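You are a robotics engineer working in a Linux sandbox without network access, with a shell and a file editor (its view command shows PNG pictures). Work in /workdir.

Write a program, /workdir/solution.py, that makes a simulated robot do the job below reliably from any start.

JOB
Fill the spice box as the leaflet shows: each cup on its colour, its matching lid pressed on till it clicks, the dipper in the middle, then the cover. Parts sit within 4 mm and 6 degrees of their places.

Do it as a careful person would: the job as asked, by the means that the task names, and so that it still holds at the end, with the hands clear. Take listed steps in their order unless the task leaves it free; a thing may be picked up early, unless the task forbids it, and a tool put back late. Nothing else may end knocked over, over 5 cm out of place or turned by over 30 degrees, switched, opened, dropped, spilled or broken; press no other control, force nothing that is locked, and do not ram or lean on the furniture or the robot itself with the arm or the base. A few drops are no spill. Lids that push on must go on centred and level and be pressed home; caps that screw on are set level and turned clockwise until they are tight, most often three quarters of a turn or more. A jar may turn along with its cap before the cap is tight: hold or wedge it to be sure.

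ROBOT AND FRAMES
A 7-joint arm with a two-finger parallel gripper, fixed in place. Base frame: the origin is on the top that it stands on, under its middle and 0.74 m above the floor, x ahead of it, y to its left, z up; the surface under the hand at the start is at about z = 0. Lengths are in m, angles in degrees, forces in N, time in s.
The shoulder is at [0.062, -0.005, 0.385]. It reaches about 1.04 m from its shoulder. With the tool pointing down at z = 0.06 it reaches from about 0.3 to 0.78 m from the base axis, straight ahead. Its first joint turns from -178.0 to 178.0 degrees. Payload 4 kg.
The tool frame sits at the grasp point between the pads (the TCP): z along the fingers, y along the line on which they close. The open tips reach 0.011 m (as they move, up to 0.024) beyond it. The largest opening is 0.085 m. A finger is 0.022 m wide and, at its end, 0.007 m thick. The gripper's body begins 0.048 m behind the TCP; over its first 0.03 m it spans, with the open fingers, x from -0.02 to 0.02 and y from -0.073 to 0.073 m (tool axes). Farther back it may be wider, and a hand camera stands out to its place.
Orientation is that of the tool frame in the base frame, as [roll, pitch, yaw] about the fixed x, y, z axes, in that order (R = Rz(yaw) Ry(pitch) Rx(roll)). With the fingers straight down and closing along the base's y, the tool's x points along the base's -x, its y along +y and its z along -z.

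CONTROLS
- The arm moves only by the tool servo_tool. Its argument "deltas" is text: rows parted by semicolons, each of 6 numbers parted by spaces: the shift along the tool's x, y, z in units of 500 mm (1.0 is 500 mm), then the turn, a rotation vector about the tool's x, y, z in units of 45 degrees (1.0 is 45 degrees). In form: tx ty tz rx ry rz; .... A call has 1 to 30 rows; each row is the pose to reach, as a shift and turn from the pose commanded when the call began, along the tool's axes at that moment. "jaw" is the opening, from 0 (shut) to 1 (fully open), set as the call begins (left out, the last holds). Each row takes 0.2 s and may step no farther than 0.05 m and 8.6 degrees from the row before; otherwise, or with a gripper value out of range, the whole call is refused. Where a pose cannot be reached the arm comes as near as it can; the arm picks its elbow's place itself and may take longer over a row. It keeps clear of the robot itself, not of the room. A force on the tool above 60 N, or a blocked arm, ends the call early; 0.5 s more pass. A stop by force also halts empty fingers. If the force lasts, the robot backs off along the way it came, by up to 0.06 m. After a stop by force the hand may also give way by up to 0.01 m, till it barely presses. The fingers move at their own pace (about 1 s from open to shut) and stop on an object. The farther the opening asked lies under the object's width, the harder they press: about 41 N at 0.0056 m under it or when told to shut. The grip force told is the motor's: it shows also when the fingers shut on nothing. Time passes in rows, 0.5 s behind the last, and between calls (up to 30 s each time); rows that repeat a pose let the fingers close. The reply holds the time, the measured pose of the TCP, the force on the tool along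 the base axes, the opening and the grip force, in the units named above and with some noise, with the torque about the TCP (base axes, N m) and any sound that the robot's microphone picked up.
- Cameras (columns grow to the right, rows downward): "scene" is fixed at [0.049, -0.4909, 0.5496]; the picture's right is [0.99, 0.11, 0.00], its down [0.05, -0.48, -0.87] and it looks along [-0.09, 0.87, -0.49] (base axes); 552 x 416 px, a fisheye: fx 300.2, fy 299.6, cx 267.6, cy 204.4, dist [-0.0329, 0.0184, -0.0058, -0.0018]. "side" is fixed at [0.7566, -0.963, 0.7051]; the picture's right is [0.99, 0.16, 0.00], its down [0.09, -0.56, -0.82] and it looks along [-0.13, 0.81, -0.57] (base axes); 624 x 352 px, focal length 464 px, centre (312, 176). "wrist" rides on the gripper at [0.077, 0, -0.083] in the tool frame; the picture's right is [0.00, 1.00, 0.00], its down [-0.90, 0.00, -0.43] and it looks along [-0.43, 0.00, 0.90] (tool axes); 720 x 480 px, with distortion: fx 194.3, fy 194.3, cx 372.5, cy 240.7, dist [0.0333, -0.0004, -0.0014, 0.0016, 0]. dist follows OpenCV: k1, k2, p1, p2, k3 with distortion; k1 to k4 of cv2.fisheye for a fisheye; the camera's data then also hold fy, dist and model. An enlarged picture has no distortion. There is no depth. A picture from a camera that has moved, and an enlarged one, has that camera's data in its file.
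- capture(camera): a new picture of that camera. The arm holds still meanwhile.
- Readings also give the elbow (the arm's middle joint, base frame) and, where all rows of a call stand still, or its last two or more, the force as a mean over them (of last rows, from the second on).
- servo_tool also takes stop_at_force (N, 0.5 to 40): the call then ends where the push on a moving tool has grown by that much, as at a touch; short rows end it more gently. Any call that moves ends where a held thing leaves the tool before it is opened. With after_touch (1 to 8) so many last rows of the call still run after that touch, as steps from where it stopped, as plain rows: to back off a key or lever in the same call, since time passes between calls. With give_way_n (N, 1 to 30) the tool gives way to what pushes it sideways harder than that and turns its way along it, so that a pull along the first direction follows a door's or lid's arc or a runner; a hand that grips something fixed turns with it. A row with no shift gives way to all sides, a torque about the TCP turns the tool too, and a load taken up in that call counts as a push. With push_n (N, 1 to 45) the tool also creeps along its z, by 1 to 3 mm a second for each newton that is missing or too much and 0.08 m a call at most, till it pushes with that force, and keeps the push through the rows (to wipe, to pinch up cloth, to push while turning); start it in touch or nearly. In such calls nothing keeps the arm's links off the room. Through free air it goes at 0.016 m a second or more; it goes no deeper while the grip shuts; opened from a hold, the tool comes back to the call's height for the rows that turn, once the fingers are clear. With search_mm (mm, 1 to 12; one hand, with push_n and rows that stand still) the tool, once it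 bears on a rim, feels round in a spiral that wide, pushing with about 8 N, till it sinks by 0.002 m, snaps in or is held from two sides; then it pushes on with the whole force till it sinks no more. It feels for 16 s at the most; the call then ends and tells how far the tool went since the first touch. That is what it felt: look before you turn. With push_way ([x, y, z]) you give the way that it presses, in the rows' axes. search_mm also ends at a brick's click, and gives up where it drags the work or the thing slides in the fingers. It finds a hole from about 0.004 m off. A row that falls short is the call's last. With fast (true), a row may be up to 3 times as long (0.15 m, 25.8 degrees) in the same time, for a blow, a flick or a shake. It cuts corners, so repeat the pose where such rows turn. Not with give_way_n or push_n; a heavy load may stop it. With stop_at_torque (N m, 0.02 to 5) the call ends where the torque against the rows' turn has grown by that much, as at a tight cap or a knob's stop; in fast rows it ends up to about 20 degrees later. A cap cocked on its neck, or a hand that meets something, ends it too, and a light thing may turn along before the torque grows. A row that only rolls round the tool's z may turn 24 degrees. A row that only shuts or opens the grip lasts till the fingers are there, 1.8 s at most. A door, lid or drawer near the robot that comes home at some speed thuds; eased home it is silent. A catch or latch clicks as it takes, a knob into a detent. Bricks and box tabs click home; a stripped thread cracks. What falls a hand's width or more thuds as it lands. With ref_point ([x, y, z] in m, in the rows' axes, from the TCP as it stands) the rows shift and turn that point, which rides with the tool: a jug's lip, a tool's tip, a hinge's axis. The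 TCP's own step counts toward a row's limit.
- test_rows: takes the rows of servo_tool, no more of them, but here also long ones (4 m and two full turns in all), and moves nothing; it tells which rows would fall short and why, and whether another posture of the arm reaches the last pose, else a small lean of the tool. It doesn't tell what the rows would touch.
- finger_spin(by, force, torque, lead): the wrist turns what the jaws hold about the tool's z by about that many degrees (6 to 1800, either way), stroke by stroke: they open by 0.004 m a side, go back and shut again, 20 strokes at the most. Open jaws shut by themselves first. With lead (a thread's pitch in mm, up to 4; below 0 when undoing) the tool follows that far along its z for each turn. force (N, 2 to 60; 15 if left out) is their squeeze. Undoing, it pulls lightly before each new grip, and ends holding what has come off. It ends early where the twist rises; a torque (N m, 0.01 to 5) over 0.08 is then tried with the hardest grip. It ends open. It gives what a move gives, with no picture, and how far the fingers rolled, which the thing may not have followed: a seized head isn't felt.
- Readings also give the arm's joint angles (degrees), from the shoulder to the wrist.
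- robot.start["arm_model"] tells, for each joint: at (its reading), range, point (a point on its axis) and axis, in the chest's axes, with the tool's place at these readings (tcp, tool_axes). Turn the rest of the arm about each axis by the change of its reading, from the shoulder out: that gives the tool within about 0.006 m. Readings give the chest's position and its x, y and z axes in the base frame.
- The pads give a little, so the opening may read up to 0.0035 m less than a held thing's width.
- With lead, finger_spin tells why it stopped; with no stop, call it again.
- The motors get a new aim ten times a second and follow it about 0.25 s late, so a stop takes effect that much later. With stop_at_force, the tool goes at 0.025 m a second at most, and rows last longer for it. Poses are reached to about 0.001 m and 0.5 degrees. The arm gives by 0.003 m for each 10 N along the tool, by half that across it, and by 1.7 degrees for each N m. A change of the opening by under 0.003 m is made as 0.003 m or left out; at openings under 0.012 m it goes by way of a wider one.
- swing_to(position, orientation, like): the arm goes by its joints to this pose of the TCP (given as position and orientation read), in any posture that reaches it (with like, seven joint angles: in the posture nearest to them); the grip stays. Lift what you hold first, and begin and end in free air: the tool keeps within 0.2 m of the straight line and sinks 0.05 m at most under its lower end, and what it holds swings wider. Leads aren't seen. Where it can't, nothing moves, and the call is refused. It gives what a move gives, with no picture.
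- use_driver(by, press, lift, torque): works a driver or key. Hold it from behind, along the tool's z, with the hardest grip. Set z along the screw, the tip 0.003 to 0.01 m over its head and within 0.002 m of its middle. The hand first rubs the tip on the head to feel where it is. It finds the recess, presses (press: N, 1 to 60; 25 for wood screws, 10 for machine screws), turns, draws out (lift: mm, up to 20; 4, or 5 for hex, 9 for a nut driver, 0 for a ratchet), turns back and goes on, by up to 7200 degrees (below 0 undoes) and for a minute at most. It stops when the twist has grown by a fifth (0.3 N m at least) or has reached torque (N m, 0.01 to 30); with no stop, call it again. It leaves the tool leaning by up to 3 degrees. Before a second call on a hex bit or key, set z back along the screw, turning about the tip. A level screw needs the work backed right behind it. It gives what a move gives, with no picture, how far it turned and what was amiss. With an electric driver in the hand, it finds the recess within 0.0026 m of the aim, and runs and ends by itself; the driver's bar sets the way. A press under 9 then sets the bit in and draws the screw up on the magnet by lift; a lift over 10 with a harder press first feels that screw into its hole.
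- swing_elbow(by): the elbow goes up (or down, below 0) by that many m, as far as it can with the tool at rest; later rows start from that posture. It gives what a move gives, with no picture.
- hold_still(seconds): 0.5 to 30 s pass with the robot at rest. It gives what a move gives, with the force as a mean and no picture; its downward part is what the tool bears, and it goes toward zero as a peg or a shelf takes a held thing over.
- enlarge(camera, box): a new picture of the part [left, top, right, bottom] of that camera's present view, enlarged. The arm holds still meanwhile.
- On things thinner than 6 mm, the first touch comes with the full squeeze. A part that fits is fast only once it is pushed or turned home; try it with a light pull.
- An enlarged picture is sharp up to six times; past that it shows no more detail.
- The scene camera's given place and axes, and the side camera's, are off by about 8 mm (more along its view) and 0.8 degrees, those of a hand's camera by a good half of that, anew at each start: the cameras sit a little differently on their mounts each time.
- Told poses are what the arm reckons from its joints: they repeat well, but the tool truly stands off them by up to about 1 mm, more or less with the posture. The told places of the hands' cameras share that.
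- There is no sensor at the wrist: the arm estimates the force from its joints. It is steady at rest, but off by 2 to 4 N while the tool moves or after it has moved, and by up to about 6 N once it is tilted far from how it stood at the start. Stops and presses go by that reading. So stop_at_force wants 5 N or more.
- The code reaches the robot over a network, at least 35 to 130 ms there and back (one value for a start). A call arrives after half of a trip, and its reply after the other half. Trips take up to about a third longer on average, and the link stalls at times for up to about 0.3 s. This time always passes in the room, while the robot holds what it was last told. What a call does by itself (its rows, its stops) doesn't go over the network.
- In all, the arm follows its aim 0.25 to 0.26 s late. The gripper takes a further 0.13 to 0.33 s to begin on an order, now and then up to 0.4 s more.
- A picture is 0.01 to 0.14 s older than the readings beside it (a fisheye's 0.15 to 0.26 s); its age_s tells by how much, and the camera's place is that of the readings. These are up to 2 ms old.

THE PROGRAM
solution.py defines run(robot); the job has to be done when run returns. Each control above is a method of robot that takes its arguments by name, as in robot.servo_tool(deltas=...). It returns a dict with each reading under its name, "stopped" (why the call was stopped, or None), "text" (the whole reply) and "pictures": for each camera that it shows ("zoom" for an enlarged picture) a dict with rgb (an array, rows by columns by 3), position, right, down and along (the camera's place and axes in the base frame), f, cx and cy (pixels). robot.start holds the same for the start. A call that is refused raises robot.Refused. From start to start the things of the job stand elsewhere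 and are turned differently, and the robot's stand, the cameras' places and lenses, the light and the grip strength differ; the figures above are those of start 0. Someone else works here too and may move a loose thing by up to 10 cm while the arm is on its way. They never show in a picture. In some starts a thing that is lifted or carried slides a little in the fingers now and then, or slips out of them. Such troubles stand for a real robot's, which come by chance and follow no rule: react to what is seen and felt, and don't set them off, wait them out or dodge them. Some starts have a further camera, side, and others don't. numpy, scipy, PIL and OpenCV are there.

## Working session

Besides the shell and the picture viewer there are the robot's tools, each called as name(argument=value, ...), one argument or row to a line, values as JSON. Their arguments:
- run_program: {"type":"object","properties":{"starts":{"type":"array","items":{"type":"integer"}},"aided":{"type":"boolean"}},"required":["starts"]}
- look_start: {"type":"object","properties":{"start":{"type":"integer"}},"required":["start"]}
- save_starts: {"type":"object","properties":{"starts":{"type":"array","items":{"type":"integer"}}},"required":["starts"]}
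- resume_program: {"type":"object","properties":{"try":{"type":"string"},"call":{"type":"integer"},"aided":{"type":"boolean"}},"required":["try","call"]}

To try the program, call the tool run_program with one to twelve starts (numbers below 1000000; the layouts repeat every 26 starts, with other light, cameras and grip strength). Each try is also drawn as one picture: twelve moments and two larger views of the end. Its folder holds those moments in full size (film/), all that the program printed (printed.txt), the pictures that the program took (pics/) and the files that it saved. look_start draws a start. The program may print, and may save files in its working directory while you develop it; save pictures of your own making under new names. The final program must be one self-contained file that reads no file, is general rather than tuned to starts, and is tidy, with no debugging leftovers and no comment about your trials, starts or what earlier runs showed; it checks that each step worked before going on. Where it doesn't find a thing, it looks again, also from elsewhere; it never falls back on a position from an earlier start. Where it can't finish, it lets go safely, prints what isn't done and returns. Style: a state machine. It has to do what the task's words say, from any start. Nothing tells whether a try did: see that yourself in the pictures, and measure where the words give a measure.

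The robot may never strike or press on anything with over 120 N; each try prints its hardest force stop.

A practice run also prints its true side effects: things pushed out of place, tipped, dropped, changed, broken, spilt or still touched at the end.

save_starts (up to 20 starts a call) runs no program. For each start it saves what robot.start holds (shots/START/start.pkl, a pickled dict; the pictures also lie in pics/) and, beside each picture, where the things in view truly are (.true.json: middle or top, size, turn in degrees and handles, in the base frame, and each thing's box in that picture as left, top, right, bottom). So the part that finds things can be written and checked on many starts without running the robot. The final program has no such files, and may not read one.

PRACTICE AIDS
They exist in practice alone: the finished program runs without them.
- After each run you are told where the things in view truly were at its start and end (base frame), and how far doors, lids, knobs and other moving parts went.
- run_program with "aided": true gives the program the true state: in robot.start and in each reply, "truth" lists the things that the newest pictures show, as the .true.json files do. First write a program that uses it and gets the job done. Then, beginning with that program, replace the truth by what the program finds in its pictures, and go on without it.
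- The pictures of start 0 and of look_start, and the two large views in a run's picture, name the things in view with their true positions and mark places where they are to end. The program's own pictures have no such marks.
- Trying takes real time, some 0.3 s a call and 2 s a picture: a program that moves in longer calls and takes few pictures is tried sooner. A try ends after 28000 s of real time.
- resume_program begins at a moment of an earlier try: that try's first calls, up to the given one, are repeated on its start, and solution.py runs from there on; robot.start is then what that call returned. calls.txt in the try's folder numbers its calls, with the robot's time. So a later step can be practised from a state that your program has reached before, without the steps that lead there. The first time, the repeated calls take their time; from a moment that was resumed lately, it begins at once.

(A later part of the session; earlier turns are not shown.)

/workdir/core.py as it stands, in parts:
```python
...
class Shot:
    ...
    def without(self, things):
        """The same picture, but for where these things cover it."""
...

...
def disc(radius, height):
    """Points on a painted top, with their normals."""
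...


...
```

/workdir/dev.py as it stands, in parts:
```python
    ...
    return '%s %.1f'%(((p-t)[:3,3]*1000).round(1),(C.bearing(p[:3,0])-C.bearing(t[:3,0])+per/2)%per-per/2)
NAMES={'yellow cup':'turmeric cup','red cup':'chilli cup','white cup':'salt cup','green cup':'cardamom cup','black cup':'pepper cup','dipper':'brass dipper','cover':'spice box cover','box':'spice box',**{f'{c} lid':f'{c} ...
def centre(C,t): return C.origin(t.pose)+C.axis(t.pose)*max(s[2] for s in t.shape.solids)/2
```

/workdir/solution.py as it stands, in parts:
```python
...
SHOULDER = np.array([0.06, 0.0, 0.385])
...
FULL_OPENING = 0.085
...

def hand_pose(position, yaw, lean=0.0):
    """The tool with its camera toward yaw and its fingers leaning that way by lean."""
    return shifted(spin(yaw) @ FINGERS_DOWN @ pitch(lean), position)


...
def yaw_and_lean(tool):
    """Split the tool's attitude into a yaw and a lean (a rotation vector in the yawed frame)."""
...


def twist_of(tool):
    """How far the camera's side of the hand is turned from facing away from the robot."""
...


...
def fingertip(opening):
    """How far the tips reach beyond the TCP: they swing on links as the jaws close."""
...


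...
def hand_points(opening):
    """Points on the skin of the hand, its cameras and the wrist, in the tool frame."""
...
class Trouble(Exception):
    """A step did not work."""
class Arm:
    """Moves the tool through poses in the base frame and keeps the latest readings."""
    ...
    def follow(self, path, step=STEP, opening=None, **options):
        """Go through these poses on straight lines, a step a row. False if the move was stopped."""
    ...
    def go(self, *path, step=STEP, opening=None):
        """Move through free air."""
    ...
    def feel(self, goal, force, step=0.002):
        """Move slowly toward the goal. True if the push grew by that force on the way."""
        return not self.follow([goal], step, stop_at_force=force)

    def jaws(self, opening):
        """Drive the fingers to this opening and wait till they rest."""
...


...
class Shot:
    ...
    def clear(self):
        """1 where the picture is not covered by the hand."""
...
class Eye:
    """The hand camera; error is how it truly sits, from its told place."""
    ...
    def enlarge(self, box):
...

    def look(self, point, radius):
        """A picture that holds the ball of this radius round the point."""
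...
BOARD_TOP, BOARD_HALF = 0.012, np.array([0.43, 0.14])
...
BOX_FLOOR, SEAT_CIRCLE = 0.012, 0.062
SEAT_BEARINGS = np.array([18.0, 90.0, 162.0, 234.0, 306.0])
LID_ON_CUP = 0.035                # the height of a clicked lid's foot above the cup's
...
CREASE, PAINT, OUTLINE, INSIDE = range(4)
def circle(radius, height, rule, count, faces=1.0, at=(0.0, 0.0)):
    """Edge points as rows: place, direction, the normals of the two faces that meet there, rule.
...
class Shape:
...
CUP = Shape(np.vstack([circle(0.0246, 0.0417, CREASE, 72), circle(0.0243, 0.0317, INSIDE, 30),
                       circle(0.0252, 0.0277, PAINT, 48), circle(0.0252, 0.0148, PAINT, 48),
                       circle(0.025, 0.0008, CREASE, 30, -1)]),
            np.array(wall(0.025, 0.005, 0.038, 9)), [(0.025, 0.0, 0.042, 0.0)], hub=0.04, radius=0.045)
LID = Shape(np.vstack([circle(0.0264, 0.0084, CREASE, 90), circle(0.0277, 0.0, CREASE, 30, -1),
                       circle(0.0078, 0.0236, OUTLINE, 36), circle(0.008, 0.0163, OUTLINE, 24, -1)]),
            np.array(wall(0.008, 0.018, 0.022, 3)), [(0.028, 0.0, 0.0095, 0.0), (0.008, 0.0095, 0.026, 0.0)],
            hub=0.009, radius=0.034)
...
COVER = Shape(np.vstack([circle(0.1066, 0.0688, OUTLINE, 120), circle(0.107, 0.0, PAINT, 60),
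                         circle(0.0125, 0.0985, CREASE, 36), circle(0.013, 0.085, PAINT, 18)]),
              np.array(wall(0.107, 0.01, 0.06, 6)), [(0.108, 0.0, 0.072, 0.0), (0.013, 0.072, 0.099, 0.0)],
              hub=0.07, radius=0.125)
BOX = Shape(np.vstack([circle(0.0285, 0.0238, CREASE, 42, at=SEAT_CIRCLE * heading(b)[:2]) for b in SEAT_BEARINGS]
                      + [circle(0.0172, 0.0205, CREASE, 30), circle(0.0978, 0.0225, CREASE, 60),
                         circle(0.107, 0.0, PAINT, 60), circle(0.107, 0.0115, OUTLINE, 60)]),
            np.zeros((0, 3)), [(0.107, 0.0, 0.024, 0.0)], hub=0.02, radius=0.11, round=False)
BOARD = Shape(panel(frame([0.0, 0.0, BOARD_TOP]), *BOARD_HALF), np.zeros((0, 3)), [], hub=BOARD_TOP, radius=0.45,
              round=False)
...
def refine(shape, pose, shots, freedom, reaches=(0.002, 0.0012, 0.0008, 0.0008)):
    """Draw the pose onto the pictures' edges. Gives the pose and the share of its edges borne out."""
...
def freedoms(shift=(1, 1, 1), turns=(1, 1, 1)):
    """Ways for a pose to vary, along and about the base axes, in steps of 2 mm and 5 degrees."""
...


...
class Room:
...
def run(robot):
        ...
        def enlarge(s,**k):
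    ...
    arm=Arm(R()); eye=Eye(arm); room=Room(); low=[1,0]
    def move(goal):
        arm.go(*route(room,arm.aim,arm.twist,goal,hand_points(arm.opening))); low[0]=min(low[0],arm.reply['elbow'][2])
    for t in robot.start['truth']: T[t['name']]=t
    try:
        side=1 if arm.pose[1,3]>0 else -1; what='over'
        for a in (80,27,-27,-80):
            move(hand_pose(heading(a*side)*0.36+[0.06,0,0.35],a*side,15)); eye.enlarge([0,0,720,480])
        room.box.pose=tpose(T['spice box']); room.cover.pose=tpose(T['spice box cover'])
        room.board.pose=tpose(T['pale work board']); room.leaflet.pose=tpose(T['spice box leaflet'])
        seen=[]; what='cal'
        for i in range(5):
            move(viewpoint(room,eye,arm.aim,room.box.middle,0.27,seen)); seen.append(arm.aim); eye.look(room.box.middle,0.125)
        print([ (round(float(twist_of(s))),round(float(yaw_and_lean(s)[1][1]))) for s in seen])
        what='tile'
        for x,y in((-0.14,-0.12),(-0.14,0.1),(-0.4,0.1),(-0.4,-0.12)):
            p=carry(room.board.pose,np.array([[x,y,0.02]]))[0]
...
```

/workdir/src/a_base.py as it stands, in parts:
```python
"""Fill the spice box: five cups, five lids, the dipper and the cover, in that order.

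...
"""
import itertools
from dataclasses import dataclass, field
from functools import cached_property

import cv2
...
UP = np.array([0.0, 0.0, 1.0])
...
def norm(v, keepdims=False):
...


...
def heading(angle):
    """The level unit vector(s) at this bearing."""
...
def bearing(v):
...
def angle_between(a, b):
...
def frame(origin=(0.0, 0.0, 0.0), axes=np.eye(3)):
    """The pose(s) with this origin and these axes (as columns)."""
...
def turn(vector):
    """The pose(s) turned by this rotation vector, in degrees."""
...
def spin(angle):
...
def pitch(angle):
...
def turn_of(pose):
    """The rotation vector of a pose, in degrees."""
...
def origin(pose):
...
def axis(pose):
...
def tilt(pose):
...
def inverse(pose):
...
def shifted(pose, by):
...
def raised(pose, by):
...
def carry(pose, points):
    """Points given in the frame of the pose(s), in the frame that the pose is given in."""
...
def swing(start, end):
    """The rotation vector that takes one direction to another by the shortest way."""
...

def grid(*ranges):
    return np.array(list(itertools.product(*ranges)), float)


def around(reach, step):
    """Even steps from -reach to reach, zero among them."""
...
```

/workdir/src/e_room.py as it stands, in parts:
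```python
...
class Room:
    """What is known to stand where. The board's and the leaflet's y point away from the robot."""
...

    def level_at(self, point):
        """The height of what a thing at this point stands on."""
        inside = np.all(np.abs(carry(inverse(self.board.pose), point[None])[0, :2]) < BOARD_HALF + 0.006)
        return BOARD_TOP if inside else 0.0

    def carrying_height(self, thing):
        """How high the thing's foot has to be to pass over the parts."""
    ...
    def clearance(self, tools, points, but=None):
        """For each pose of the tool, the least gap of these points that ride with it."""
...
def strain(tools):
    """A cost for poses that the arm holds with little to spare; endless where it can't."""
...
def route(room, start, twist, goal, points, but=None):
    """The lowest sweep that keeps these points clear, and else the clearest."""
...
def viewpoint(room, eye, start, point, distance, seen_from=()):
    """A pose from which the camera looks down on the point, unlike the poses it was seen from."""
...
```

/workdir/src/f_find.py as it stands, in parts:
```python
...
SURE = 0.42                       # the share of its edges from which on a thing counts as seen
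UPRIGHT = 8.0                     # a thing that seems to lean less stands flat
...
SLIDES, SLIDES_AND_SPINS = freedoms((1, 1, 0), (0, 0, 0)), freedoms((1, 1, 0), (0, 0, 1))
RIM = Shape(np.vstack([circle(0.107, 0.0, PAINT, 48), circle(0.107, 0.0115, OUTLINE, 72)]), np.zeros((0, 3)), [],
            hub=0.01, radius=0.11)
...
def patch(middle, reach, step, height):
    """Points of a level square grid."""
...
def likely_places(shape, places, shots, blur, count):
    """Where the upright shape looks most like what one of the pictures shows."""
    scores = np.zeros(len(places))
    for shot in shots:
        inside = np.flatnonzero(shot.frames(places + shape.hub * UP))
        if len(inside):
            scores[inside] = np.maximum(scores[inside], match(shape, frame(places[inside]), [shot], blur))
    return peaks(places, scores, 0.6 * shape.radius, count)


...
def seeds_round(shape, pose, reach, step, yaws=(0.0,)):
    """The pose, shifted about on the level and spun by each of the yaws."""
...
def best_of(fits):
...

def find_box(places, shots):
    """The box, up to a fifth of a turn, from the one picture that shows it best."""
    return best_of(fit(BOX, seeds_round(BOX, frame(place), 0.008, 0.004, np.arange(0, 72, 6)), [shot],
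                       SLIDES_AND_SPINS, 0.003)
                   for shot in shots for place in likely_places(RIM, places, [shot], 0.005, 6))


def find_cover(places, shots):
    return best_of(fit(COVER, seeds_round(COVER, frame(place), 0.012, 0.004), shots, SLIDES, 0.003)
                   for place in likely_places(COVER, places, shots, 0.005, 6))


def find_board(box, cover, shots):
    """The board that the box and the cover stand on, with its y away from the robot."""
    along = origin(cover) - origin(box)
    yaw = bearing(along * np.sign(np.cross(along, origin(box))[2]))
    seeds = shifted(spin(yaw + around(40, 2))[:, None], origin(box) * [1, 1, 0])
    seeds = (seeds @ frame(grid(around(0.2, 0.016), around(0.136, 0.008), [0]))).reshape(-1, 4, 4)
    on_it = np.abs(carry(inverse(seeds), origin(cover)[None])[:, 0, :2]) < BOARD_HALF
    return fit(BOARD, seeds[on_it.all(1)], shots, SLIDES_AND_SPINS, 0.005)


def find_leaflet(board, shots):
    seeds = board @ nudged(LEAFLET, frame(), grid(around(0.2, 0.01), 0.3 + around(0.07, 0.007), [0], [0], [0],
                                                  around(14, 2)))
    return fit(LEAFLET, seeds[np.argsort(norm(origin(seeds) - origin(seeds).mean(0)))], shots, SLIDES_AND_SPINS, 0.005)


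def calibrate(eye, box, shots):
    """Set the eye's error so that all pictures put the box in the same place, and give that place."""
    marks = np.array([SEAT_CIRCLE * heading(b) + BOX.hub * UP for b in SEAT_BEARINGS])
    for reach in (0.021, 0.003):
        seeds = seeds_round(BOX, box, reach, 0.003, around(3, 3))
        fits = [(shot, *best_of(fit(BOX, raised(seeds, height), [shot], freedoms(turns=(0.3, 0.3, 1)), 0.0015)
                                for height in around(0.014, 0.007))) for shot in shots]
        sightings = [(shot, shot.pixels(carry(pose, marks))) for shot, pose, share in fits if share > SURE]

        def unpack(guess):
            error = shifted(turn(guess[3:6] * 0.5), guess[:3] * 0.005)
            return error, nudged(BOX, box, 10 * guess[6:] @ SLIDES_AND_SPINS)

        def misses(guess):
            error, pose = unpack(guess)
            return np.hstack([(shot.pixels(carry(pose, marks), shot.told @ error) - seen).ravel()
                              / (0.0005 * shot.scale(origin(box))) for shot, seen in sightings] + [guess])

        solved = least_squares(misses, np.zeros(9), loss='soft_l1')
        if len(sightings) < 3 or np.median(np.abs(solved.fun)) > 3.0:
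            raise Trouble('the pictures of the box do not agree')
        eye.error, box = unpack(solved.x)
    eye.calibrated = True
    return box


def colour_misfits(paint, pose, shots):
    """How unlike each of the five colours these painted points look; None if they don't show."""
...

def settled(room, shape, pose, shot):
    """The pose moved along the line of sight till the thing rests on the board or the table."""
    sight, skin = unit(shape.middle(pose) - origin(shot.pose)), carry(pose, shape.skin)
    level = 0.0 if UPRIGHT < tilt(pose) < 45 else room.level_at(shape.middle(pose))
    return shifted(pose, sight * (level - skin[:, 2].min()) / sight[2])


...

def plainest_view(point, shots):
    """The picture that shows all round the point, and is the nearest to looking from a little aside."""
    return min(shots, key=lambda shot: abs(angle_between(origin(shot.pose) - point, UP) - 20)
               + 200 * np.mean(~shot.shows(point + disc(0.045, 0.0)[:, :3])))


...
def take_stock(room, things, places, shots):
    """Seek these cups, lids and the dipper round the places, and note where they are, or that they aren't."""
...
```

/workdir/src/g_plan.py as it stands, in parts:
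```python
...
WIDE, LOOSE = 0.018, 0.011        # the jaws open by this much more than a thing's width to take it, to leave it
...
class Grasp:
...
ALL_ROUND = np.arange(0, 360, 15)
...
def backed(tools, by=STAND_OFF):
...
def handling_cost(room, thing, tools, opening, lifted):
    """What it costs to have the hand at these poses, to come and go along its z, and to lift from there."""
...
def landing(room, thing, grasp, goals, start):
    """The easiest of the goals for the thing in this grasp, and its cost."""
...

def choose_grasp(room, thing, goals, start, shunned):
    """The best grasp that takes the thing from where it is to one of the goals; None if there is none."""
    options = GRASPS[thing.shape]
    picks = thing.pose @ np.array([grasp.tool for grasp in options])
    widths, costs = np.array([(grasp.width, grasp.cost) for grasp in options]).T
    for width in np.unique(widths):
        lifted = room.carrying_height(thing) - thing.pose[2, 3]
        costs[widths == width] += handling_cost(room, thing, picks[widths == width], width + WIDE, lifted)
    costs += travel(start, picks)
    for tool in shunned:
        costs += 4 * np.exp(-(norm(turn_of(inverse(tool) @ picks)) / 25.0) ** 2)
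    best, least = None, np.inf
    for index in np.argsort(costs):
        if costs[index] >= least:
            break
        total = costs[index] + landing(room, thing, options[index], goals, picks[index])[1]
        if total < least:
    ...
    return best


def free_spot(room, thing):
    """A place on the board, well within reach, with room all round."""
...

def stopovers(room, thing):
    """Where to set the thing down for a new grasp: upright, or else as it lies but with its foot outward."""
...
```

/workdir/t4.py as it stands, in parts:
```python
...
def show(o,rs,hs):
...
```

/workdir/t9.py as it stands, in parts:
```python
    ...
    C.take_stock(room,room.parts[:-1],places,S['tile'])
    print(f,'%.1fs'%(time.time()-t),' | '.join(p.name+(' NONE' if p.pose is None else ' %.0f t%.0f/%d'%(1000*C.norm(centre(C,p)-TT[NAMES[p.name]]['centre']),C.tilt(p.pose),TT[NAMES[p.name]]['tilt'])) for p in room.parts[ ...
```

```bash
cd /workdir && cat > src/h_job.py <<'EOF'
# ---------------------------------------------------------------------------------------------
# The job
# ---------------------------------------------------------------------------------------------

WHOLE_VIEW = (0, 0, 720, 480)
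RINGS = ((0.36, 15, (80, 27, -27, -80)), (0.43, 35, (55, 18, -18, -55)), (0.38, 25, (70, 35, 0, -35, -70)))
TILES = (((-0.14, -0.12), (-0.14, 0.1), (-0.4, 0.1), (-0.4, -0.12)),
         ((-0.55, 0.0), (-0.28, 0.0), (0.08, -0.14), (0.08, 0.1), (0.33, 0.1), (0.33, -0.12)))
TOUCH = 8.0                       # N
PRESSES = (18.0, 30.0, 40.0)      # N
SQUEEZE = 0.007                   # the jaws are told to shut this far under a thing's width
ENTRY = 0.016                     # above its place, a thing is lowered slowly from here on
MAX_TRIES = 8


class Job:
    """The state machine. Each state does one step, checks it and gives the next state."""

    def __init__(self, robot):
        self.robot, self.arm, self.room = robot, Arm(robot), Room()
        self.eye = Eye(self.arm)
        self.overviews, self.rings = [], list(RINGS)
        self.thing = self.room.box          # what the present step is about
        self.grasp = self.goal = None
        self.holding = self.stopover = False
        self.views, self.shunned = [], []

    def run(self):
        state = self.survey
        while state is not None:
            try:
                state = state()
            except (Trouble, self.robot.Refused) as trouble:
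                print(f'{self.thing.name}: {trouble}')
                self.thing.tries += 1
                state = self.recover if self.thing.tries < MAX_TRIES else self.give_up
        undone = [thing.name for thing in self.room.parts if not thing.placed]
        print(f'Not done: {", ".join(undone)}.' if undone else 'The spice box is filled and covered.')

    # Moving and looking

    def move(self, goal, opening=None):
        points = hand_points(max(self.arm.opening, opening or 0.0))
        if self.holding:
            points = np.vstack([points, carry(inverse(self.grasp.tool), self.thing.shape.skin)])
        held = self.thing if self.holding else None
        self.arm.go(*route(self.room, self.arm.aim, self.arm.twist, goal, points, held), opening=opening)

    def view(self, point, radius, distance, seen_from=()):
        """Go where the point can be seen from this far, and take a picture."""
        self.move(viewpoint(self.room, self.eye, self.arm.aim, point, distance, seen_from), FULL_OPENING)
        return self.eye.look(point, radius)

    def scan(self, name, finder):
        """Take overviews, ring by ring round the robot, till the finder is sure of its thing."""
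        while True:
            pose, share = finder([shot.without([]) for shot in self.overviews])
            if share > SURE:
                return pose
            if not self.rings:
                raise Trouble(f'the {name} is not to be seen')
            reach, lean, bearings = self.rings.pop(0)
            for side in np.copysign(1.0, self.arm.aim[1, 3]) * np.array(bearings):
                self.move(hand_pose(reach * heading(side) + [SHOULDER[0], 0.0, 0.35], side, lean), FULL_OPENING)
                self.overviews.append(self.eye.enlarge(WHOLE_VIEW))

    def study_box(self, shots, distance):
        """Add three pictures of the box from unlike sides, and calibrate the camera on all of them."""
        box = self.room.box
        for _ in range(3):
            shots.append(self.view(box.middle, 0.135, distance, [shot.tool for shot in shots[-3:]]))
        box.pose = calibrate(self.eye, box.pose, shots)

    def look_at_thing(self):
        return self.eye.look(self.thing.middle, self.thing.shape.radius + 0.015)

    def held_pose(self):
        return self.arm.pose @ inverse(self.grasp.tool)

    def measure_held(self):
        """See how the thing sits in the fingers. False if it isn't there."""
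        self.thing.pose = self.held_pose()
        shot = self.look_at_thing()
        pose, share = find_held(self.thing.shape, self.grasp, shot)
        if share > SURE:
            self.thing.pose, self.grasp = pose, Grasp(inverse(pose) @ shot.tool, self.grasp.width, self.grasp.cost)
        return share > SURE

    def measure_box(self, shot):
        """See where the box is, if that is about where it was."""
        room = self.room
        shot = shot.without([thing for thing in room.parts if thing.placed])
        pose, share = fit(BOX, seeds_round(BOX, room.box.pose, 0.006, 0.003, around(3, 3)), [shot],
                          SLIDES_AND_SPINS, 0.0015)
        if share > SURE:
            room.move_box(pose)
        return share > SURE

    def measure_cup(self, cup, shot):
        pose, share = fit(CUP, seeds_round(CUP, cup.pose, 0.002, 0.002), [shot], SLIDES, 0.001)
        if share > SURE:
            cup.pose = pose
        return share > SURE

    def lift(self):
        """Take the held thing straight up till it passes over the others."""
        lowest = carry(self.held_pose(), self.thing.shape.skin)[:, 2].min()
        self.arm.go(raised(self.arm.aim, max(self.room.carrying_height(self.thing) - lowest, 0.0)), step=0.02)

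    def hover(self):
        """The tool's pose with the held thing over its goal, as high as it is carried."""
        return raised(self.goal, max(self.room.carrying_height(self.thing) - self.goal[2, 3], 0.02)) @ self.grasp.tool

    def let_go(self):
        self.arm.jaws(self.grasp.width + LOOSE)
        self.holding = False
        self.arm.go(backed(self.arm.aim), step=0.02)

    # The states

    def survey(self):
        """Find the box, calibrate the camera on it, and find what stands round it."""
        room, shots = self.room, []
        table = patch([0.35, 0.0], 0.85, 0.008, BOARD_TOP)
        table = table[(norm(table) > 0.2) & (norm(table) < 1.0) & (table[:, 0] > -0.15)]
        room.box.pose = self.scan('box', lambda views: find_box(table, views))
        self.study_box(shots, 0.42)
        table = table[norm(table - origin(room.box.pose)) > 0.2]
        room.cover.pose = self.scan('cover', lambda views: find_cover(table, views))
        room.board.pose = self.scan('board', lambda views: find_board(room.box.pose, room.cover.pose, views))
        room.leaflet.pose = self.scan('leaflet', lambda views: find_leaflet(room.board.pose, views))
        self.study_box(shots, 0.24)
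        room.box.pose = turned_by_colours(room, room.box.pose, [shot.without([]) for shot in shots[3:]])
        self.overviews = []
        return self.list_parts

    def list_parts(self):
        """Find the loose cups, lids and the dipper, looking farther afield for what is missing."""
        room, shots = self.room, []
        wanted = [thing for thing in room.parts[:-1] if not thing.placed]
        for tiles in TILES:
            middles = carry(room.board.pose, np.array([(x, y, 0.02) for x, y in tiles]))
            shots += [self.view(middle, 0.19, 0.38) for middle in middles]
            places = carry(room.board.pose, grid(around(0.66, 0.004), around(0.3, 0.004), [0.0]))
            take_stock(room, wanted, places, shots)
            wanted = [thing for thing in wanted if thing.pose is None]
            if not wanted:
                break
        return self.choose_part

    def choose_part(self):
        """Go on with the first part, in the leaflet's order, that isn't in its place."""
        undone = [thing for thing in self.room.parts if not thing.placed]
        if not undone:
            return self.finish
        self.thing, self.views = undone[0], []
        if self.thing.pose is None:
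            raise Trouble('it is not to be seen')
        if self.thing is self.room.cover and not self.measure_box(self.view(self.room.box.middle, 0.125, 0.22)):
            return self.seek_box
        return self.approach

    def approach(self):
        """Choose a grasp, stand off from it and make sure of the part's place and colour."""
        room, thing = self.room, self.thing
        self.grasp = plan_grasp(room, thing, self.arm.aim, self.shunned)
        stand_off = backed(thing.pose @ self.grasp.tool)
        if not self.views and (thing is room.dipper or tilt(thing.pose) > UPRIGHT):
            self.views.append(self.view(thing.middle, thing.shape.radius + 0.015, 0.18, [stand_off]))
        else:
            self.move(stand_off, self.grasp.width + WIDE)
            self.views.append(self.look_at_thing())
        pose = recognise(room, thing, self.views[-2:])
        if pose is None:
            raise Trouble('it is not where it was')
        miss = inverse(backed(pose @ self.grasp.tool)) @ self.arm.aim
        thing.pose = pose
        if norm(origin(miss)) < 0.02 and norm(turn_of(miss)) < 10 and can_grip(room, thing, self.grasp):
            return self.grip
        if len(self.views) > 4:
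            raise Trouble('its pictures do not agree')
        return self.approach

    def grip(self):
        """Go down round the part, ready to stop at a touch, and shut the jaws on it."""
        tool = self.thing.pose @ self.grasp.tool
        self.arm.go(backed(tool), backed(tool, 0.045), step=0.02, opening=self.grasp.width + WIDE)
        if self.arm.feel(tool, TOUCH, step=0.004):
            self.shunned.append(tool)
            raise Trouble('the fingers touched something')
        self.arm.jaws(self.grasp.width - SQUEEZE)
        if not -0.004 < self.arm.opening - self.grasp.width < 0.002:
            self.shunned.append(tool)
            raise Trouble('the jaws did not shut on it as they should')
        self.holding = True
        return self.carry_over

    def carry_over(self):
        """Take the part to over its place, or to a stopover if this grasp won't do there."""
        self.lift()
        self.goal, self.stopover = plan_landing(self.room, self.thing, self.grasp, self.arm.aim)
        hover = self.hover()
        aside = shifted(hover, -0.03 * heading(yaw_and_lean(hover)[0]))     # from here the cup shows beside its lid
        self.move(aside if self.thing.shape is LID and np.isfinite(strain(aside)) else hover)
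        return self.align

    def align(self):
        """Measure the place and then the part in the fingers, and bring the one over the other."""
        room, thing = self.room, self.thing
        thing.pose = self.held_pose()
        if not self.stopover and thing is not room.cover:
            target = room.cups[thing.colour] if thing.shape is LID else room.box
            shot = self.eye.look(target.middle, target.shape.radius + 0.01).without([thing])
            if not (self.measure_box(shot) if target is room.box else self.measure_cup(target, shot)):
                return self.seek_box
        if not self.measure_held():
            raise Trouble('it is not in the fingers')
        self.goal, stopover = plan_landing(room, thing, self.grasp, self.arm.aim)
        if stopover != self.stopover:
            return self.carry_over
        self.move(self.hover())
        return self.set_down

    def set_down(self):
        """Lower the part till it bears, and tell from the height whether it went in."""
        tool = self.goal @ self.grasp.tool
        self.arm.heard = ''
        if not (self.arm.feel(raised(tool, ENTRY), TOUCH, step=0.004) or self.arm.feel(raised(tool, -0.008), TOUCH)):
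            raise Trouble('it met nothing to stand on')
        short = self.held_pose()[2, 3] - self.goal[2, 3]
        to_press = self.thing.shape is LID and not self.stopover
        if short > (0.0055 if to_press else 0.0035):
            raise Trouble(f'it bears {1000 * short:.0f} mm too high')
        return self.press if to_press else self.release

    def press(self):
        """Press the lid straight down, harder each time, till it clicks."""
        for force in PRESSES:
            if not self.arm.feel(raised(self.arm.aim, -0.014), force, step=force / 20000):
                raise Trouble('it gives way under the press')
            if 'snap' in self.arm.heard or 'click' in self.arm.heard:
                return self.release
        raise Trouble('it does not click')

    def release(self):
        self.thing.pose = self.goal
        self.let_go()
        return self.check

    def check(self):
        """See that the part stayed where it was set."""
        thing, shot = self.thing, self.look_at_thing()
        pose, share = examine(self.room, thing.shape, thing.middle, [shot], level=self.goal[2, 3], reach=0.003)
        miss = inverse(self.goal) @ pose
        if share < SURE - 0.05 or norm(origin(miss)) > 0.003 or tilt(miss) > 4.0:
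            raise Trouble('it does not stand where it was set')
        thing.placed, self.shunned = not self.stopover, []
        return self.choose_part

    def recover(self):
        """After any trouble: get clear, and go on from what the hand turns out to hold."""
        if self.thing is self.room.box:
            self.overviews, self.rings = [], list(RINGS)
            return self.survey
        if self.holding:
            self.lift()
            if self.measure_held():
                return self.carry_over
            self.thing.pose = shifted(frame(), origin(self.held_pose()) * [1, 1, 0])
        if self.grasp is not None and self.room.clearance(self.arm.pose, hand_points(self.arm.opening)) < 0.02:
            self.let_go()
        self.holding = False
        return self.seek

    def seek(self):
        """Look for the part round where it was last, from two sides, and then everywhere."""
        room, thing, shots = self.room, self.thing, []
        last, thing.pose, self.views = thing.pose, None, []
        for _ in range(0 if last is None else 2):
            middle = origin(last) * [1, 1, 0]
            shots.append(self.view(middle + 0.03 * UP, 0.12 + thing.shape.radius, 0.33, [shot.tool for shot in shots]))
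            if thing is room.cover:
                pose, share = find_cover(patch(middle, 0.16, 0.008, BOARD_TOP), shots)
                thing.pose = pose if share > SURE else None
            else:
                take_stock(room, [thing], patch(middle, 0.16, 0.004, 0.0), shots)
            if thing.pose is not None:
                return self.choose_part
        return self.list_parts

    def seek_box(self):
        """Find the box anew, with all that is in it."""
        room = self.room
        room.box.tries += 1
        if room.box.tries > MAX_TRIES:
            return self.give_up
        if self.holding:
            self.move(max((raised(self.arm.aim, by) for by in (0.0, 0.04, 0.08, 0.12)),
                          key=lambda tool: tool[2, 3] * np.isfinite(strain(tool))))
            self.thing.pose = self.held_pose()
            shot = self.eye.look(room.box.middle, 0.23).without([self.thing])
        else:
            shot = self.view(room.box.middle, 0.23, 0.35)
        pose, share = find_filled_box(room, shot)
        if share < SURE:
            raise Trouble('the box is not to be seen')
        room.move_box(turned_by_colours(room, pose, [shot]))
        return self.carry_over if self.holding else self.choose_part

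    def finish(self):
        """Take the hand well clear."""
        self.arm.follow([raised(self.arm.aim, 0.08)], opening=FULL_OPENING)

    def give_up(self):
        """Set down what the hand holds, at a free spot if it gets there, and take the hand clear."""
        if self.holding:
            with suppress(Trouble, self.robot.Refused):
                self.lift()
                over = free_spot(self.room, self.thing) - origin(self.held_pose())
                self.move(shifted(self.arm.aim, over * [1, 1, 0]))
            with suppress(Trouble, self.robot.Refused):
                self.arm.feel(raised(self.arm.aim, -self.held_pose()[2, 3] - 0.03), TOUCH)
                self.let_go()
        return self.finish


def run(robot):
    Job(robot).run()
EOF
python3 - <<'EOF'
import re
p='/workdir/src/a_base.py'; s=open(p).read()
s=s.replace("import itertools\nfrom dataclasses import dataclass, field\n","import itertools\nfrom contextlib import suppress\nfrom dataclasses import dataclass\n")
s=s.replace('''def grid(*ranges):''','''def twinned(pose, like):
    """The pose of a round thing, spun about its axis so as to lie nearest to another."""
    return frame(origin(pose), (turn(swing(axis(like), axis(pose))) @ like)[:3, :3])


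def grid(*ranges):''')
s=re.sub(r'def levelled\(pose\):.*?\n\n\n','',s,flags=re.S)
open(p,'w').write(s)

p='/workdir/src/e_room.py'; s=open(p).read()
s=s.replace('''    def level_at(self, point):''','''    def place_of(self, thing):
        """Where the leaflet wants the thing."""
        if thing.shape is LID:
            return raised(self.cups[thing.colour].pose, LID_ON_CUP)
        aside = SEAT_CIRCLE * heading(SEAT_BEARINGS[thing.colour]) if thing.shape is CUP else 0.0
        return self.box.pose @ frame(aside + BOX_FLOOR * UP)

    def move_box(self, pose):
        """Note the box's new pose; what is in it has gone along."""
        change = pose @ inverse(self.box.pose)
        for thing in [self.box] + [part for part in self.parts if part.placed]:
            thing.pose = change @ thing.pose

    def level_at(self, point):''')
open(p,'w').write(s)

p='/workdir/src/f_find.py'; s=open(p).read()
s=s.replace('''    return fit(BOARD, seeds[on_it.all(1)], shots, SLIDES_AND_SPINS, 0.005)
''','''    if not on_it.all(1).any():
        raise Trouble('the box and the cover do not stand on one board')
    pose, share = fit(BOARD, seeds[on_it.all(1)], shots, SLIDES_AND_SPINS, 0.005)
    return pose, share / 0.55     # its far edge is faint, and things stand on its edges
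''')
s=s.replace('''def settled(room''','''def turned_by_colours(room, box, shots):
    """The box's pose, turned by as many fifths of a turn as makes its colours fit."""
    def misfit(pose):
        total = 0.0
        for cup, lid, seat in zip(room.cups, room.lids, SEAT_BEARINGS):
            paint = LID.paint if lid.placed else CUP.paint if cup.placed else disc(0.017, 0.0)
            height = BOX_FLOOR + LID_ON_CUP * lid.placed
            misfits = colour_misfits(paint, pose @ frame(SEAT_CIRCLE * heading(seat) + height * UP), shots)
            total += 0.5 if misfits is None else misfits[cup.colour]
        return total

    return min(box @ spin(SEAT_BEARINGS - SEAT_BEARINGS[0]), key=misfit)


def find_filled_box(room, shot):
    """The box near where it was, known by its rim and by the cups and lids that it holds."""
    edges = [BOX.edges[norm(BOX.edges[:, :2]) > 0.095]]
    for cup, lid in zip(room.cups, room.lids):
        seat = SEAT_CIRCLE * heading(SEAT_BEARINGS[cup.colour])
        if cup.placed:
            edges.append(circle(0.0264, BOX_FLOOR + LID_ON_CUP + 0.0084, CREASE, 66, at=seat[:2]) if lid.placed
                         else circle(0.0246, BOX_FLOOR + 0.0417, CREASE, 66, at=seat[:2]))
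        else:
            edges.append(BOX.edges[norm((BOX.edges[:, :3] - seat)[:, :2]) < 0.03])
    filled = Shape(np.vstack(edges), BOX.walls, BOX.solids, BOX.hub, BOX.radius, round=False)
    places = likely_places(RIM, patch(origin(room.box.pose), 0.14, 0.005, BOARD_TOP), [shot], 0.004, 3)
    return best_of(fit(filled, seeds_round(filled, frame(place), 0.006, 0.003, np.arange(0, 360, 5)), [shot],
                       SLIDES_AND_SPINS, 0.002) for place in places)


def find_held(shape, grasp, shot):
    """The thing between the pads, where it may have slid and swung since it was gripped."""
    pads = frame((fingertip(grasp.width) - 0.005) * UP)
    slides = grid(around(0.009, 0.003), [0.0], around(0.009, 0.003), around(24, 4))
    seeds = shot.tool @ pads @ shifted(pitch(slides[:, 3]), slides[:, :3]) @ inverse(grasp.tool @ pads)
    freedom = freedoms((1, 0.4, 1), (0.3, 0.6, 0 if shape.round else 0.6))
    freedom = (freedom.reshape(-1, 3) @ shot.tool[:3, :3].T).reshape(-1, 6)
    pose, share = fit(shape, seeds[np.argsort(norm(slides))], [shot], freedom, 0.0015)
    return twinned(pose, shot.tool @ inverse(grasp.tool)) if shape.round else pose, share


def settled(room''')
s=s.replace('''def plainest_view(''','''def recognise(room, thing, shots):
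    """The thing's pose from close by; None unless the last picture shows it about where it was."""
    shape = thing.shape
    if shape is COVER:
        pose, share = fit(COVER, seeds_round(COVER, thing.pose, 0.012, 0.003), shots[-1:], SLIDES, 0.002)
    else:
        pose, _ = examine(room, shape, thing.middle, shots)
        share = refine(shape, pose, shots[-1:], 0.1 * SLIDES, reaches=(0.001,))[1]
    misfits = None if thing.colour is None else colour_misfits(shape.paint, pose, shots[-1:])
    if share < SURE or (misfits is not None and misfits[thing.colour] > misfits.min() + 0.15):
        return None
    return twinned(pose, thing.pose) if shape.round else pose


def plainest_view(''')
open(p,'w').write(s)

p='/workdir/src/g_plan.py'; s=open(p).read()
s=s.replace('''def choose_grasp(room, thing, goals, start, shunned):''','''def gripping_cost(room, thing, tools, width):
    return handling_cost(room, thing, tools, width + WIDE, room.carrying_height(thing) - thing.pose[2, 3])


def can_grip(room, thing, grasp):
    return np.isfinite(gripping_cost(room, thing, (thing.pose @ grasp.tool)[None], grasp.width)[0])


def choose_grasp(room, thing, goals, start, shunned):''')
s=s.replace('''        lifted = room.carrying_height(thing) - thing.pose[2, 3]
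        costs[widths == width] += handling_cost(room, thing, picks[widths == width], width + WIDE, lifted)
''','''        costs[widths == width] += gripping_cost(room, thing, picks[widths == width], width)
''')
s=s[:s.index('def stopovers(')]+'''def destinations(room, thing):
    """Goals for the thing: its place; else stopovers for a new grasp, upright or with its foot outward."""
    yield room.place_of(thing) @ spin(ALL_ROUND if thing.shape.round else np.zeros(1))
    place = free_spot(room, thing)
    yield shifted(spin(ALL_ROUND), place)
    if tilt(thing.pose) > 45:
        yaws = bearing(place - SHOULDER) - bearing(-axis(thing.pose)) + around(30, 15)
        lying = spin(yaws) @ shifted(thing.pose, -thing.middle)
        yield shifted(lying, place - carry(lying[0], thing.shape.skin)[:, 2].min() * UP)


def plan_grasp(room, thing, start, shunned):
    for goals in destinations(room, thing):
        grasp = choose_grasp(room, thing, goals, start, shunned)
        if grasp is not None:
            return grasp
    raise Trouble('there is no way to grip it')


def plan_landing(room, thing, grasp, start):
    """The goal for the thing in this grasp, and whether that is only a stopover."""
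    for rank, goals in enumerate(destinations(room, thing)):
        goal, cost = landing(room, thing, grasp, goals, start)
        if np.isfinite(cost):
            return goal, rank > 0
    raise Trouble('there is no way to set it down')


'''
open(p,'w').write(s)
EOF
cat > src/z_dev.py <<'EOF'


# ---- development wrapper ----
import pickle, time, traceback, copy, resource
_NAMES={'yellow cup':'turmeric cup','red cup':'chilli cup','white cup':'salt cup','green cup':'cardamom cup','black cup':'pepper cup','dipper':'brass dipper','cover':'spice box cover','box':'spice box',**{f'{c} lid':f'{c} knobbed lid' for c in('yellow','red','white','green','black')}}
def run(robot):
    np.set_printoptions(precision=1,suppress=True,legacy='1.25',linewidth=200)
    G=globals(); LOG=open('log.txt','w',buffering=1); EV=[]; T={}; t0=time.time(); n=[0]; cur=['start']
    def log(*a): print(*a,file=LOG)
    def snap(): 
        return dict(state=cur[0],thing=job.thing.name,call=n[0],opening=job.arm.opening,error=job.eye.error.copy(),cal=job.eye.calibrated,
            poses={t.name:(None if t.pose is None else t.pose.copy(),t.placed) for t in [job.room.box,job.room.board,job.room.leaflet]+job.room.parts},
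            grasp=job.grasp and (job.grasp.tool.copy(),job.grasp.width),goal=job.goal,holding=job.holding,aim=job.arm.aim.copy(),truth=dict(T))
    class R:
        Refused=robot.Refused; start=robot.start
        def __getattr__(s,k):
            def f(**kw):
                z=getattr(robot,k)(**kw); n[0]+=1
                for t in z.get('truth') or []: T[t['name']]=dict(t,call=n[0])
                if k=='enlarge': EV.append(dict(snap(),pic={a:b for a,b in z['pictures']['zoom'].items() if a!='rgb'}))
                else:
                    ex=[l for l in z['text'].splitlines() if l.startswith('heard')]+([z['stopped'][:70]] if z['stopped'] else [])
                    if ex or 'stop_at_force' in kw or cur[0] in('grip','release'): log('      #%d'%n[0],(np.array(z['position'])*1000),'F',z['force'],'op %.1f'%(z['opening']*1000),z['grasp_force'],kw.get('stop_at_force',''),*ex)
                    low[0]=min(low[0],z['elbow'][2])
                return z
            return f
    low=[1.]
    job=Job(R())
    def miss(t):
        if t.pose is None: return t.name+' NONE'
        s='%s %s t%.1f'%(t.name,origin(t.pose)*1000,tilt(t.pose))+('' if t.shape.round else ' y%.1f'%bearing(t.pose[:3,0]))
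        tr=T.get(_NAMES.get(t.name))
        if tr and tr['call']>=n[0]-1: s+=' ERR %s t%s y%s'%((origin(t.pose)+axis(t.pose)*max(x[2] for x in t.shape.solids)/2-tr['centre'])*1000,tr['tilt'],tr['yaw'])
        return s
    def spy(name,show):
        fn=G[name]
        def f(*a,**k):
            r=fn(*a,**k); log('     ',name,show(r,a)); return r
        G[name]=f
    sh=lambda r,a:'None' if r[0] is None else '%s t%.1f y%.0f share %.2f'%(origin(r[0])*1000,tilt(r[0]),bearing(r[0][:3,0]),r[1])
    for k in('find_box','find_cover','find_board','find_leaflet','find_filled_box'): spy(k,sh)
    spy('find_held',lambda r,a:sh(r,a)+' slid %s turn %s'%((lambda d:(origin(d)*1000,turn_of(d)))(inverse(a[2].tool)@r[0]@a[1].tool)))
    spy('calibrate',lambda r,a:'%s %s %s'%(origin(r)*1000,origin(a[0].error)*1000,turn_of(a[0].error).round(2).tolist()))
    spy('plan_grasp',lambda r,a:'w%.0f lean %.0f pick twist %.0f lean %s'%(r.width*1000,angle_between(axis(r.tool),-UP),twist_of(a[1].pose@r.tool),yaw_and_lean(a[1].pose@r.tool)[1]))
    spy('plan_landing',lambda r,a:'%s stopover %s twist %.0f'%(origin(r[0])*1000,r[1],twist_of(r[0]@a[2].tool)))
    ex=G['examine']
    def examine(*a,**k):
        r=ex(*a,**k)
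        if cur[0] in('approach','check'): log('      examine',len(a[3]),sh(r,a))
        return r
    G['examine']=examine; ft=G['fit']
    def fit(shape,*a,**k):
        r=ft(shape,*a,**k)
        if cur[0] in('align','choose_part') or (cur[0]=='approach' and shape is COVER): log('      fit',sh(r,a))
        return r
    G['fit']=fit
    def wrap_state(name):
        fn=getattr(job,name)
        def f():
            cur[0]=name; log('#%d %.0fs t=%.0f %s [%s]'%(n[0],time.time()-t0,job.arm.reply['clock'],name.upper(),job.thing.name))
            try: r=fn()
            except Exception as e:
                log('   !!',repr(e)); raise
            if name in('list_parts',): [log('     ',miss(t)) for t in job.room.parts]
            if name in('approach','check','seek'): log('     ',miss(job.thing))
            if name=='set_down': log('      short %.1f lateral %s'%((job.held_pose()[2,3]-job.goal[2,3])*1000,origin(job.held_pose()-job.goal)[:2]*1000))
            if name=='press': log('      short %.1f'%((job.held_pose()[2,3]-job.goal[2,3])*1000))
            return r
        setattr(job,name,f)
    for k in STATES: wrap_state(k)
    try: job.run()
    except Exception: log(traceback.format_exc()); print(traceback.format_exc()[-900:])
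    finally:
        print('real %.0fs calls %d pics %d elbow %.2f mem %d'%(time.time()-t0,n[0],len(EV),low[0],resource.getrusage(0).ru_maxrss/1024))
        start=dict(robot.start); start['pictures']={'wrist':start['pictures']['wrist']}
        pickle.dump(dict(start=start,ev=EV,end=snap()),open('events.pkl','wb'))
STATES='survey list_parts choose_part approach grip carry_over align set_down press release check recover seek seek_box finish give_up'.split()
EOF
cat > build.sh <<'EOF'
#!/bin/sh
cd /workdir; cat src/[a-h]_*.py > solution.py; [ "$1" = final ] || cat src/z_dev.py >> solution.py; python3 -m pyflakes solution.py 2>/dev/null; python3 -c "import solution"
EOF
chmod +x build.sh; ./build.sh
```

```text
(no output)
```

run_program(
  starts=[4,9],
  aided=true,
)

```text
start 4: the program ran to its end; ended at 465 s after 248 calls; force stops 0; side effects: none; picture: runs/010_start4/film.png
truly, at the start (base frame, m): spice box middle [0.406, -0.022, 0.024], turned -135.0 degrees; chilli cup middle [0.804, 0.216, 0.033], turned -63.0 degrees; turmeric cup middle [0.304, 0.107, 0.027], turned -129.0 degrees; pepper cup middle [0.612, 0.033, 0.033], turned -177.0 degrees; cardamom cup middle [0.813, 0.332, 0.021], turned 171.0 degrees; salt cup middle [0.649, 0.115, 0.033], turned 41.0 degrees; brass dipper middle [0.714, 0.333, 0.042], turned 99.0 degrees; spice box cover middle [0.227, -0.204, 0.062], turned 45.0 degrees; red knobbed lid middle [0.52, 0.226, 0.025], turned 45.0 degrees; yellow knobbed lid middle [0.647, 0.223, 0.025], turned 45.0 degrees; black knobbed lid middle [0.615, 0.376, 0.025], turned -23.0 degrees; green knobbed lid middle [0.586, 0.161, 0.025], turned 45.0 degrees; white knobbed lid middle [0.48, 0.142, 0.025],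 turned -100.0 degrees; spice box leaflet middle [0.633, -0.175, 0.133], turned -135.0 degrees; pale work board middle [0.437, 0.01, 0.006], turned -135.0 degrees
truly, at the end (base frame, m): spice box middle [0.406, -0.022, 0.024], turned -135.0 degrees; chilli cup middle [0.448, -0.066, 0.045], turned -96.0 degrees; turmeric cup middle [0.377, -0.078, 0.045], turned 170.0 degrees; pepper cup middle [0.343, -0.014, 0.045], turned 165.0 degrees; cardamom cup middle [0.394, 0.038, 0.045], turned 86.0 degrees; salt cup middle [0.46, 0.007, 0.045], turned 79.0 degrees; brass dipper middle [0.406, -0.023, 0.054], turned -148.0 degrees; spice box cover middle [0.405, -0.023, 0.074], turned 91.0 degrees; red knobbed lid middle [0.448, -0.066, 0.072], turned 13.0 degrees; yellow knobbed lid middle [0.377, -0.078, 0.072], turned 13.0 degrees; black knobbed lid middle [0.343, -0.014, 0.072], turned -59.0 degrees; green knobbed lid middle [0.394, 0.038, 0.072], turned 41.0 degrees; white knobbed lid middle [0.46, 0.007, 0.072], turned -116.0 degrees; pale work board middle [0.437, 0.01, 0.006], turned -135.0 degrees; spice box leaflet middle [0.633, -0.175, 0.133], turned -135.0 degrees
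truly, parts that move: light switch rocker turns from -7 (shut) to 7 (open) degrees: 7 at the start, 7 to 7 on the way, 7 at the end
white cup: it met nothing to stand on
The spice box is filled and covered.
real 2031s calls 248 pics 73 elbow 0.45 mem 341

start 9: the program ran to its end; ended at 270 s after 161 calls; force stops 0; side effects: none; picture: runs/010_start9/film.png
truly, at the start (base frame, m): spice box middle [0.277, -0.334, 0.024], turned 88.0 degrees; chilli cup middle [0.784, -0.348, 0.021], turned -88.0 degrees; turmeric cup middle [0.453, -0.302, 0.033], turned 0.0 degrees; pepper cup middle [0.471, -0.391, 0.033], turned 11.0 degrees; cardamom cup middle [0.646, -0.48, 0.021], turned -29.0 degrees; salt cup middle [0.575, -0.386, 0.033], turned 8.0 degrees; brass dipper middle [0.75, -0.202, 0.042], turned 90.0 degrees; spice box cover middle [0.028, -0.302, 0.062], turned 0.0 degrees; red knobbed lid middle [0.498, -0.196, 0.025], turned 121.0 degrees; yellow knobbed lid middle [0.628, -0.273, 0.025], turned -89.0 degrees; black knobbed lid middle [0.637, -0.174, 0.025], turned -93.0 degrees; green knobbed lid middle [0.549, -0.295, 0.025], turned -65.0 degrees; white knobbed lid middle [0.403, -0.149, 0.021], turned 97.0 degrees; pale work board middle [0.328, -0.302, 0.006], turned 180.0 degrees
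truly, at the end (base frame, m): spice box middle [0.278, -0.333, 0.024], turned 88.0 degrees; chilli cup middle [0.216, -0.331, 0.045], turned -157.0 degrees; turmeric cup middle [0.262, -0.274, 0.045], turned -19.0 degrees; pepper cup middle [0.471, -0.391, 0.033], turned 11.0 degrees; cardamom cup middle [0.449, -0.281, 0.033], turned 3.0 degrees; salt cup middle [0.257, -0.391, 0.045], turned -21.0 degrees; brass dipper middle [0.75, -0.202, 0.042], turned 90.0 degrees; spice box cover middle [0.028, -0.302, 0.062], turned 0.0 degrees; red knobbed lid middle [0.498, -0.196, 0.025], turned 121.0 degrees; yellow knobbed lid middle [0.628, -0.273, 0.025], turned -88.0 degrees; black knobbed lid middle [0.637, -0.174, 0.025], turned -92.0 degrees; green knobbed lid middle [0.549, -0.295, 0.025], turned -65.0 degrees; white knobbed lid middle [0.403, -0.149, 0.021], turned 97.0 degrees; pale work board middle [0.328, -0.302, 0.006], turned -180.0 degrees; spice box leaflet middle [0.327, -0.58, 0.133], turned -179.0 degrees
green cup: it bears 9 mm too high
green cup: it bears 11 mm too high
green cup: it bears 9 mm too high
green cup: it bears 11 mm too high
green cup: it bears 10 mm too high
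green cup: it bears 11 mm too high
green cup: it bears 11 mm too high
green cup: it bears 12 mm too high
Not done: green cup, black cup, yellow lid, red lid, white lid, green lid, black lid, dipper, cover.
real 1192s calls 161 pics 50 elbow 0.45 mem 337
```

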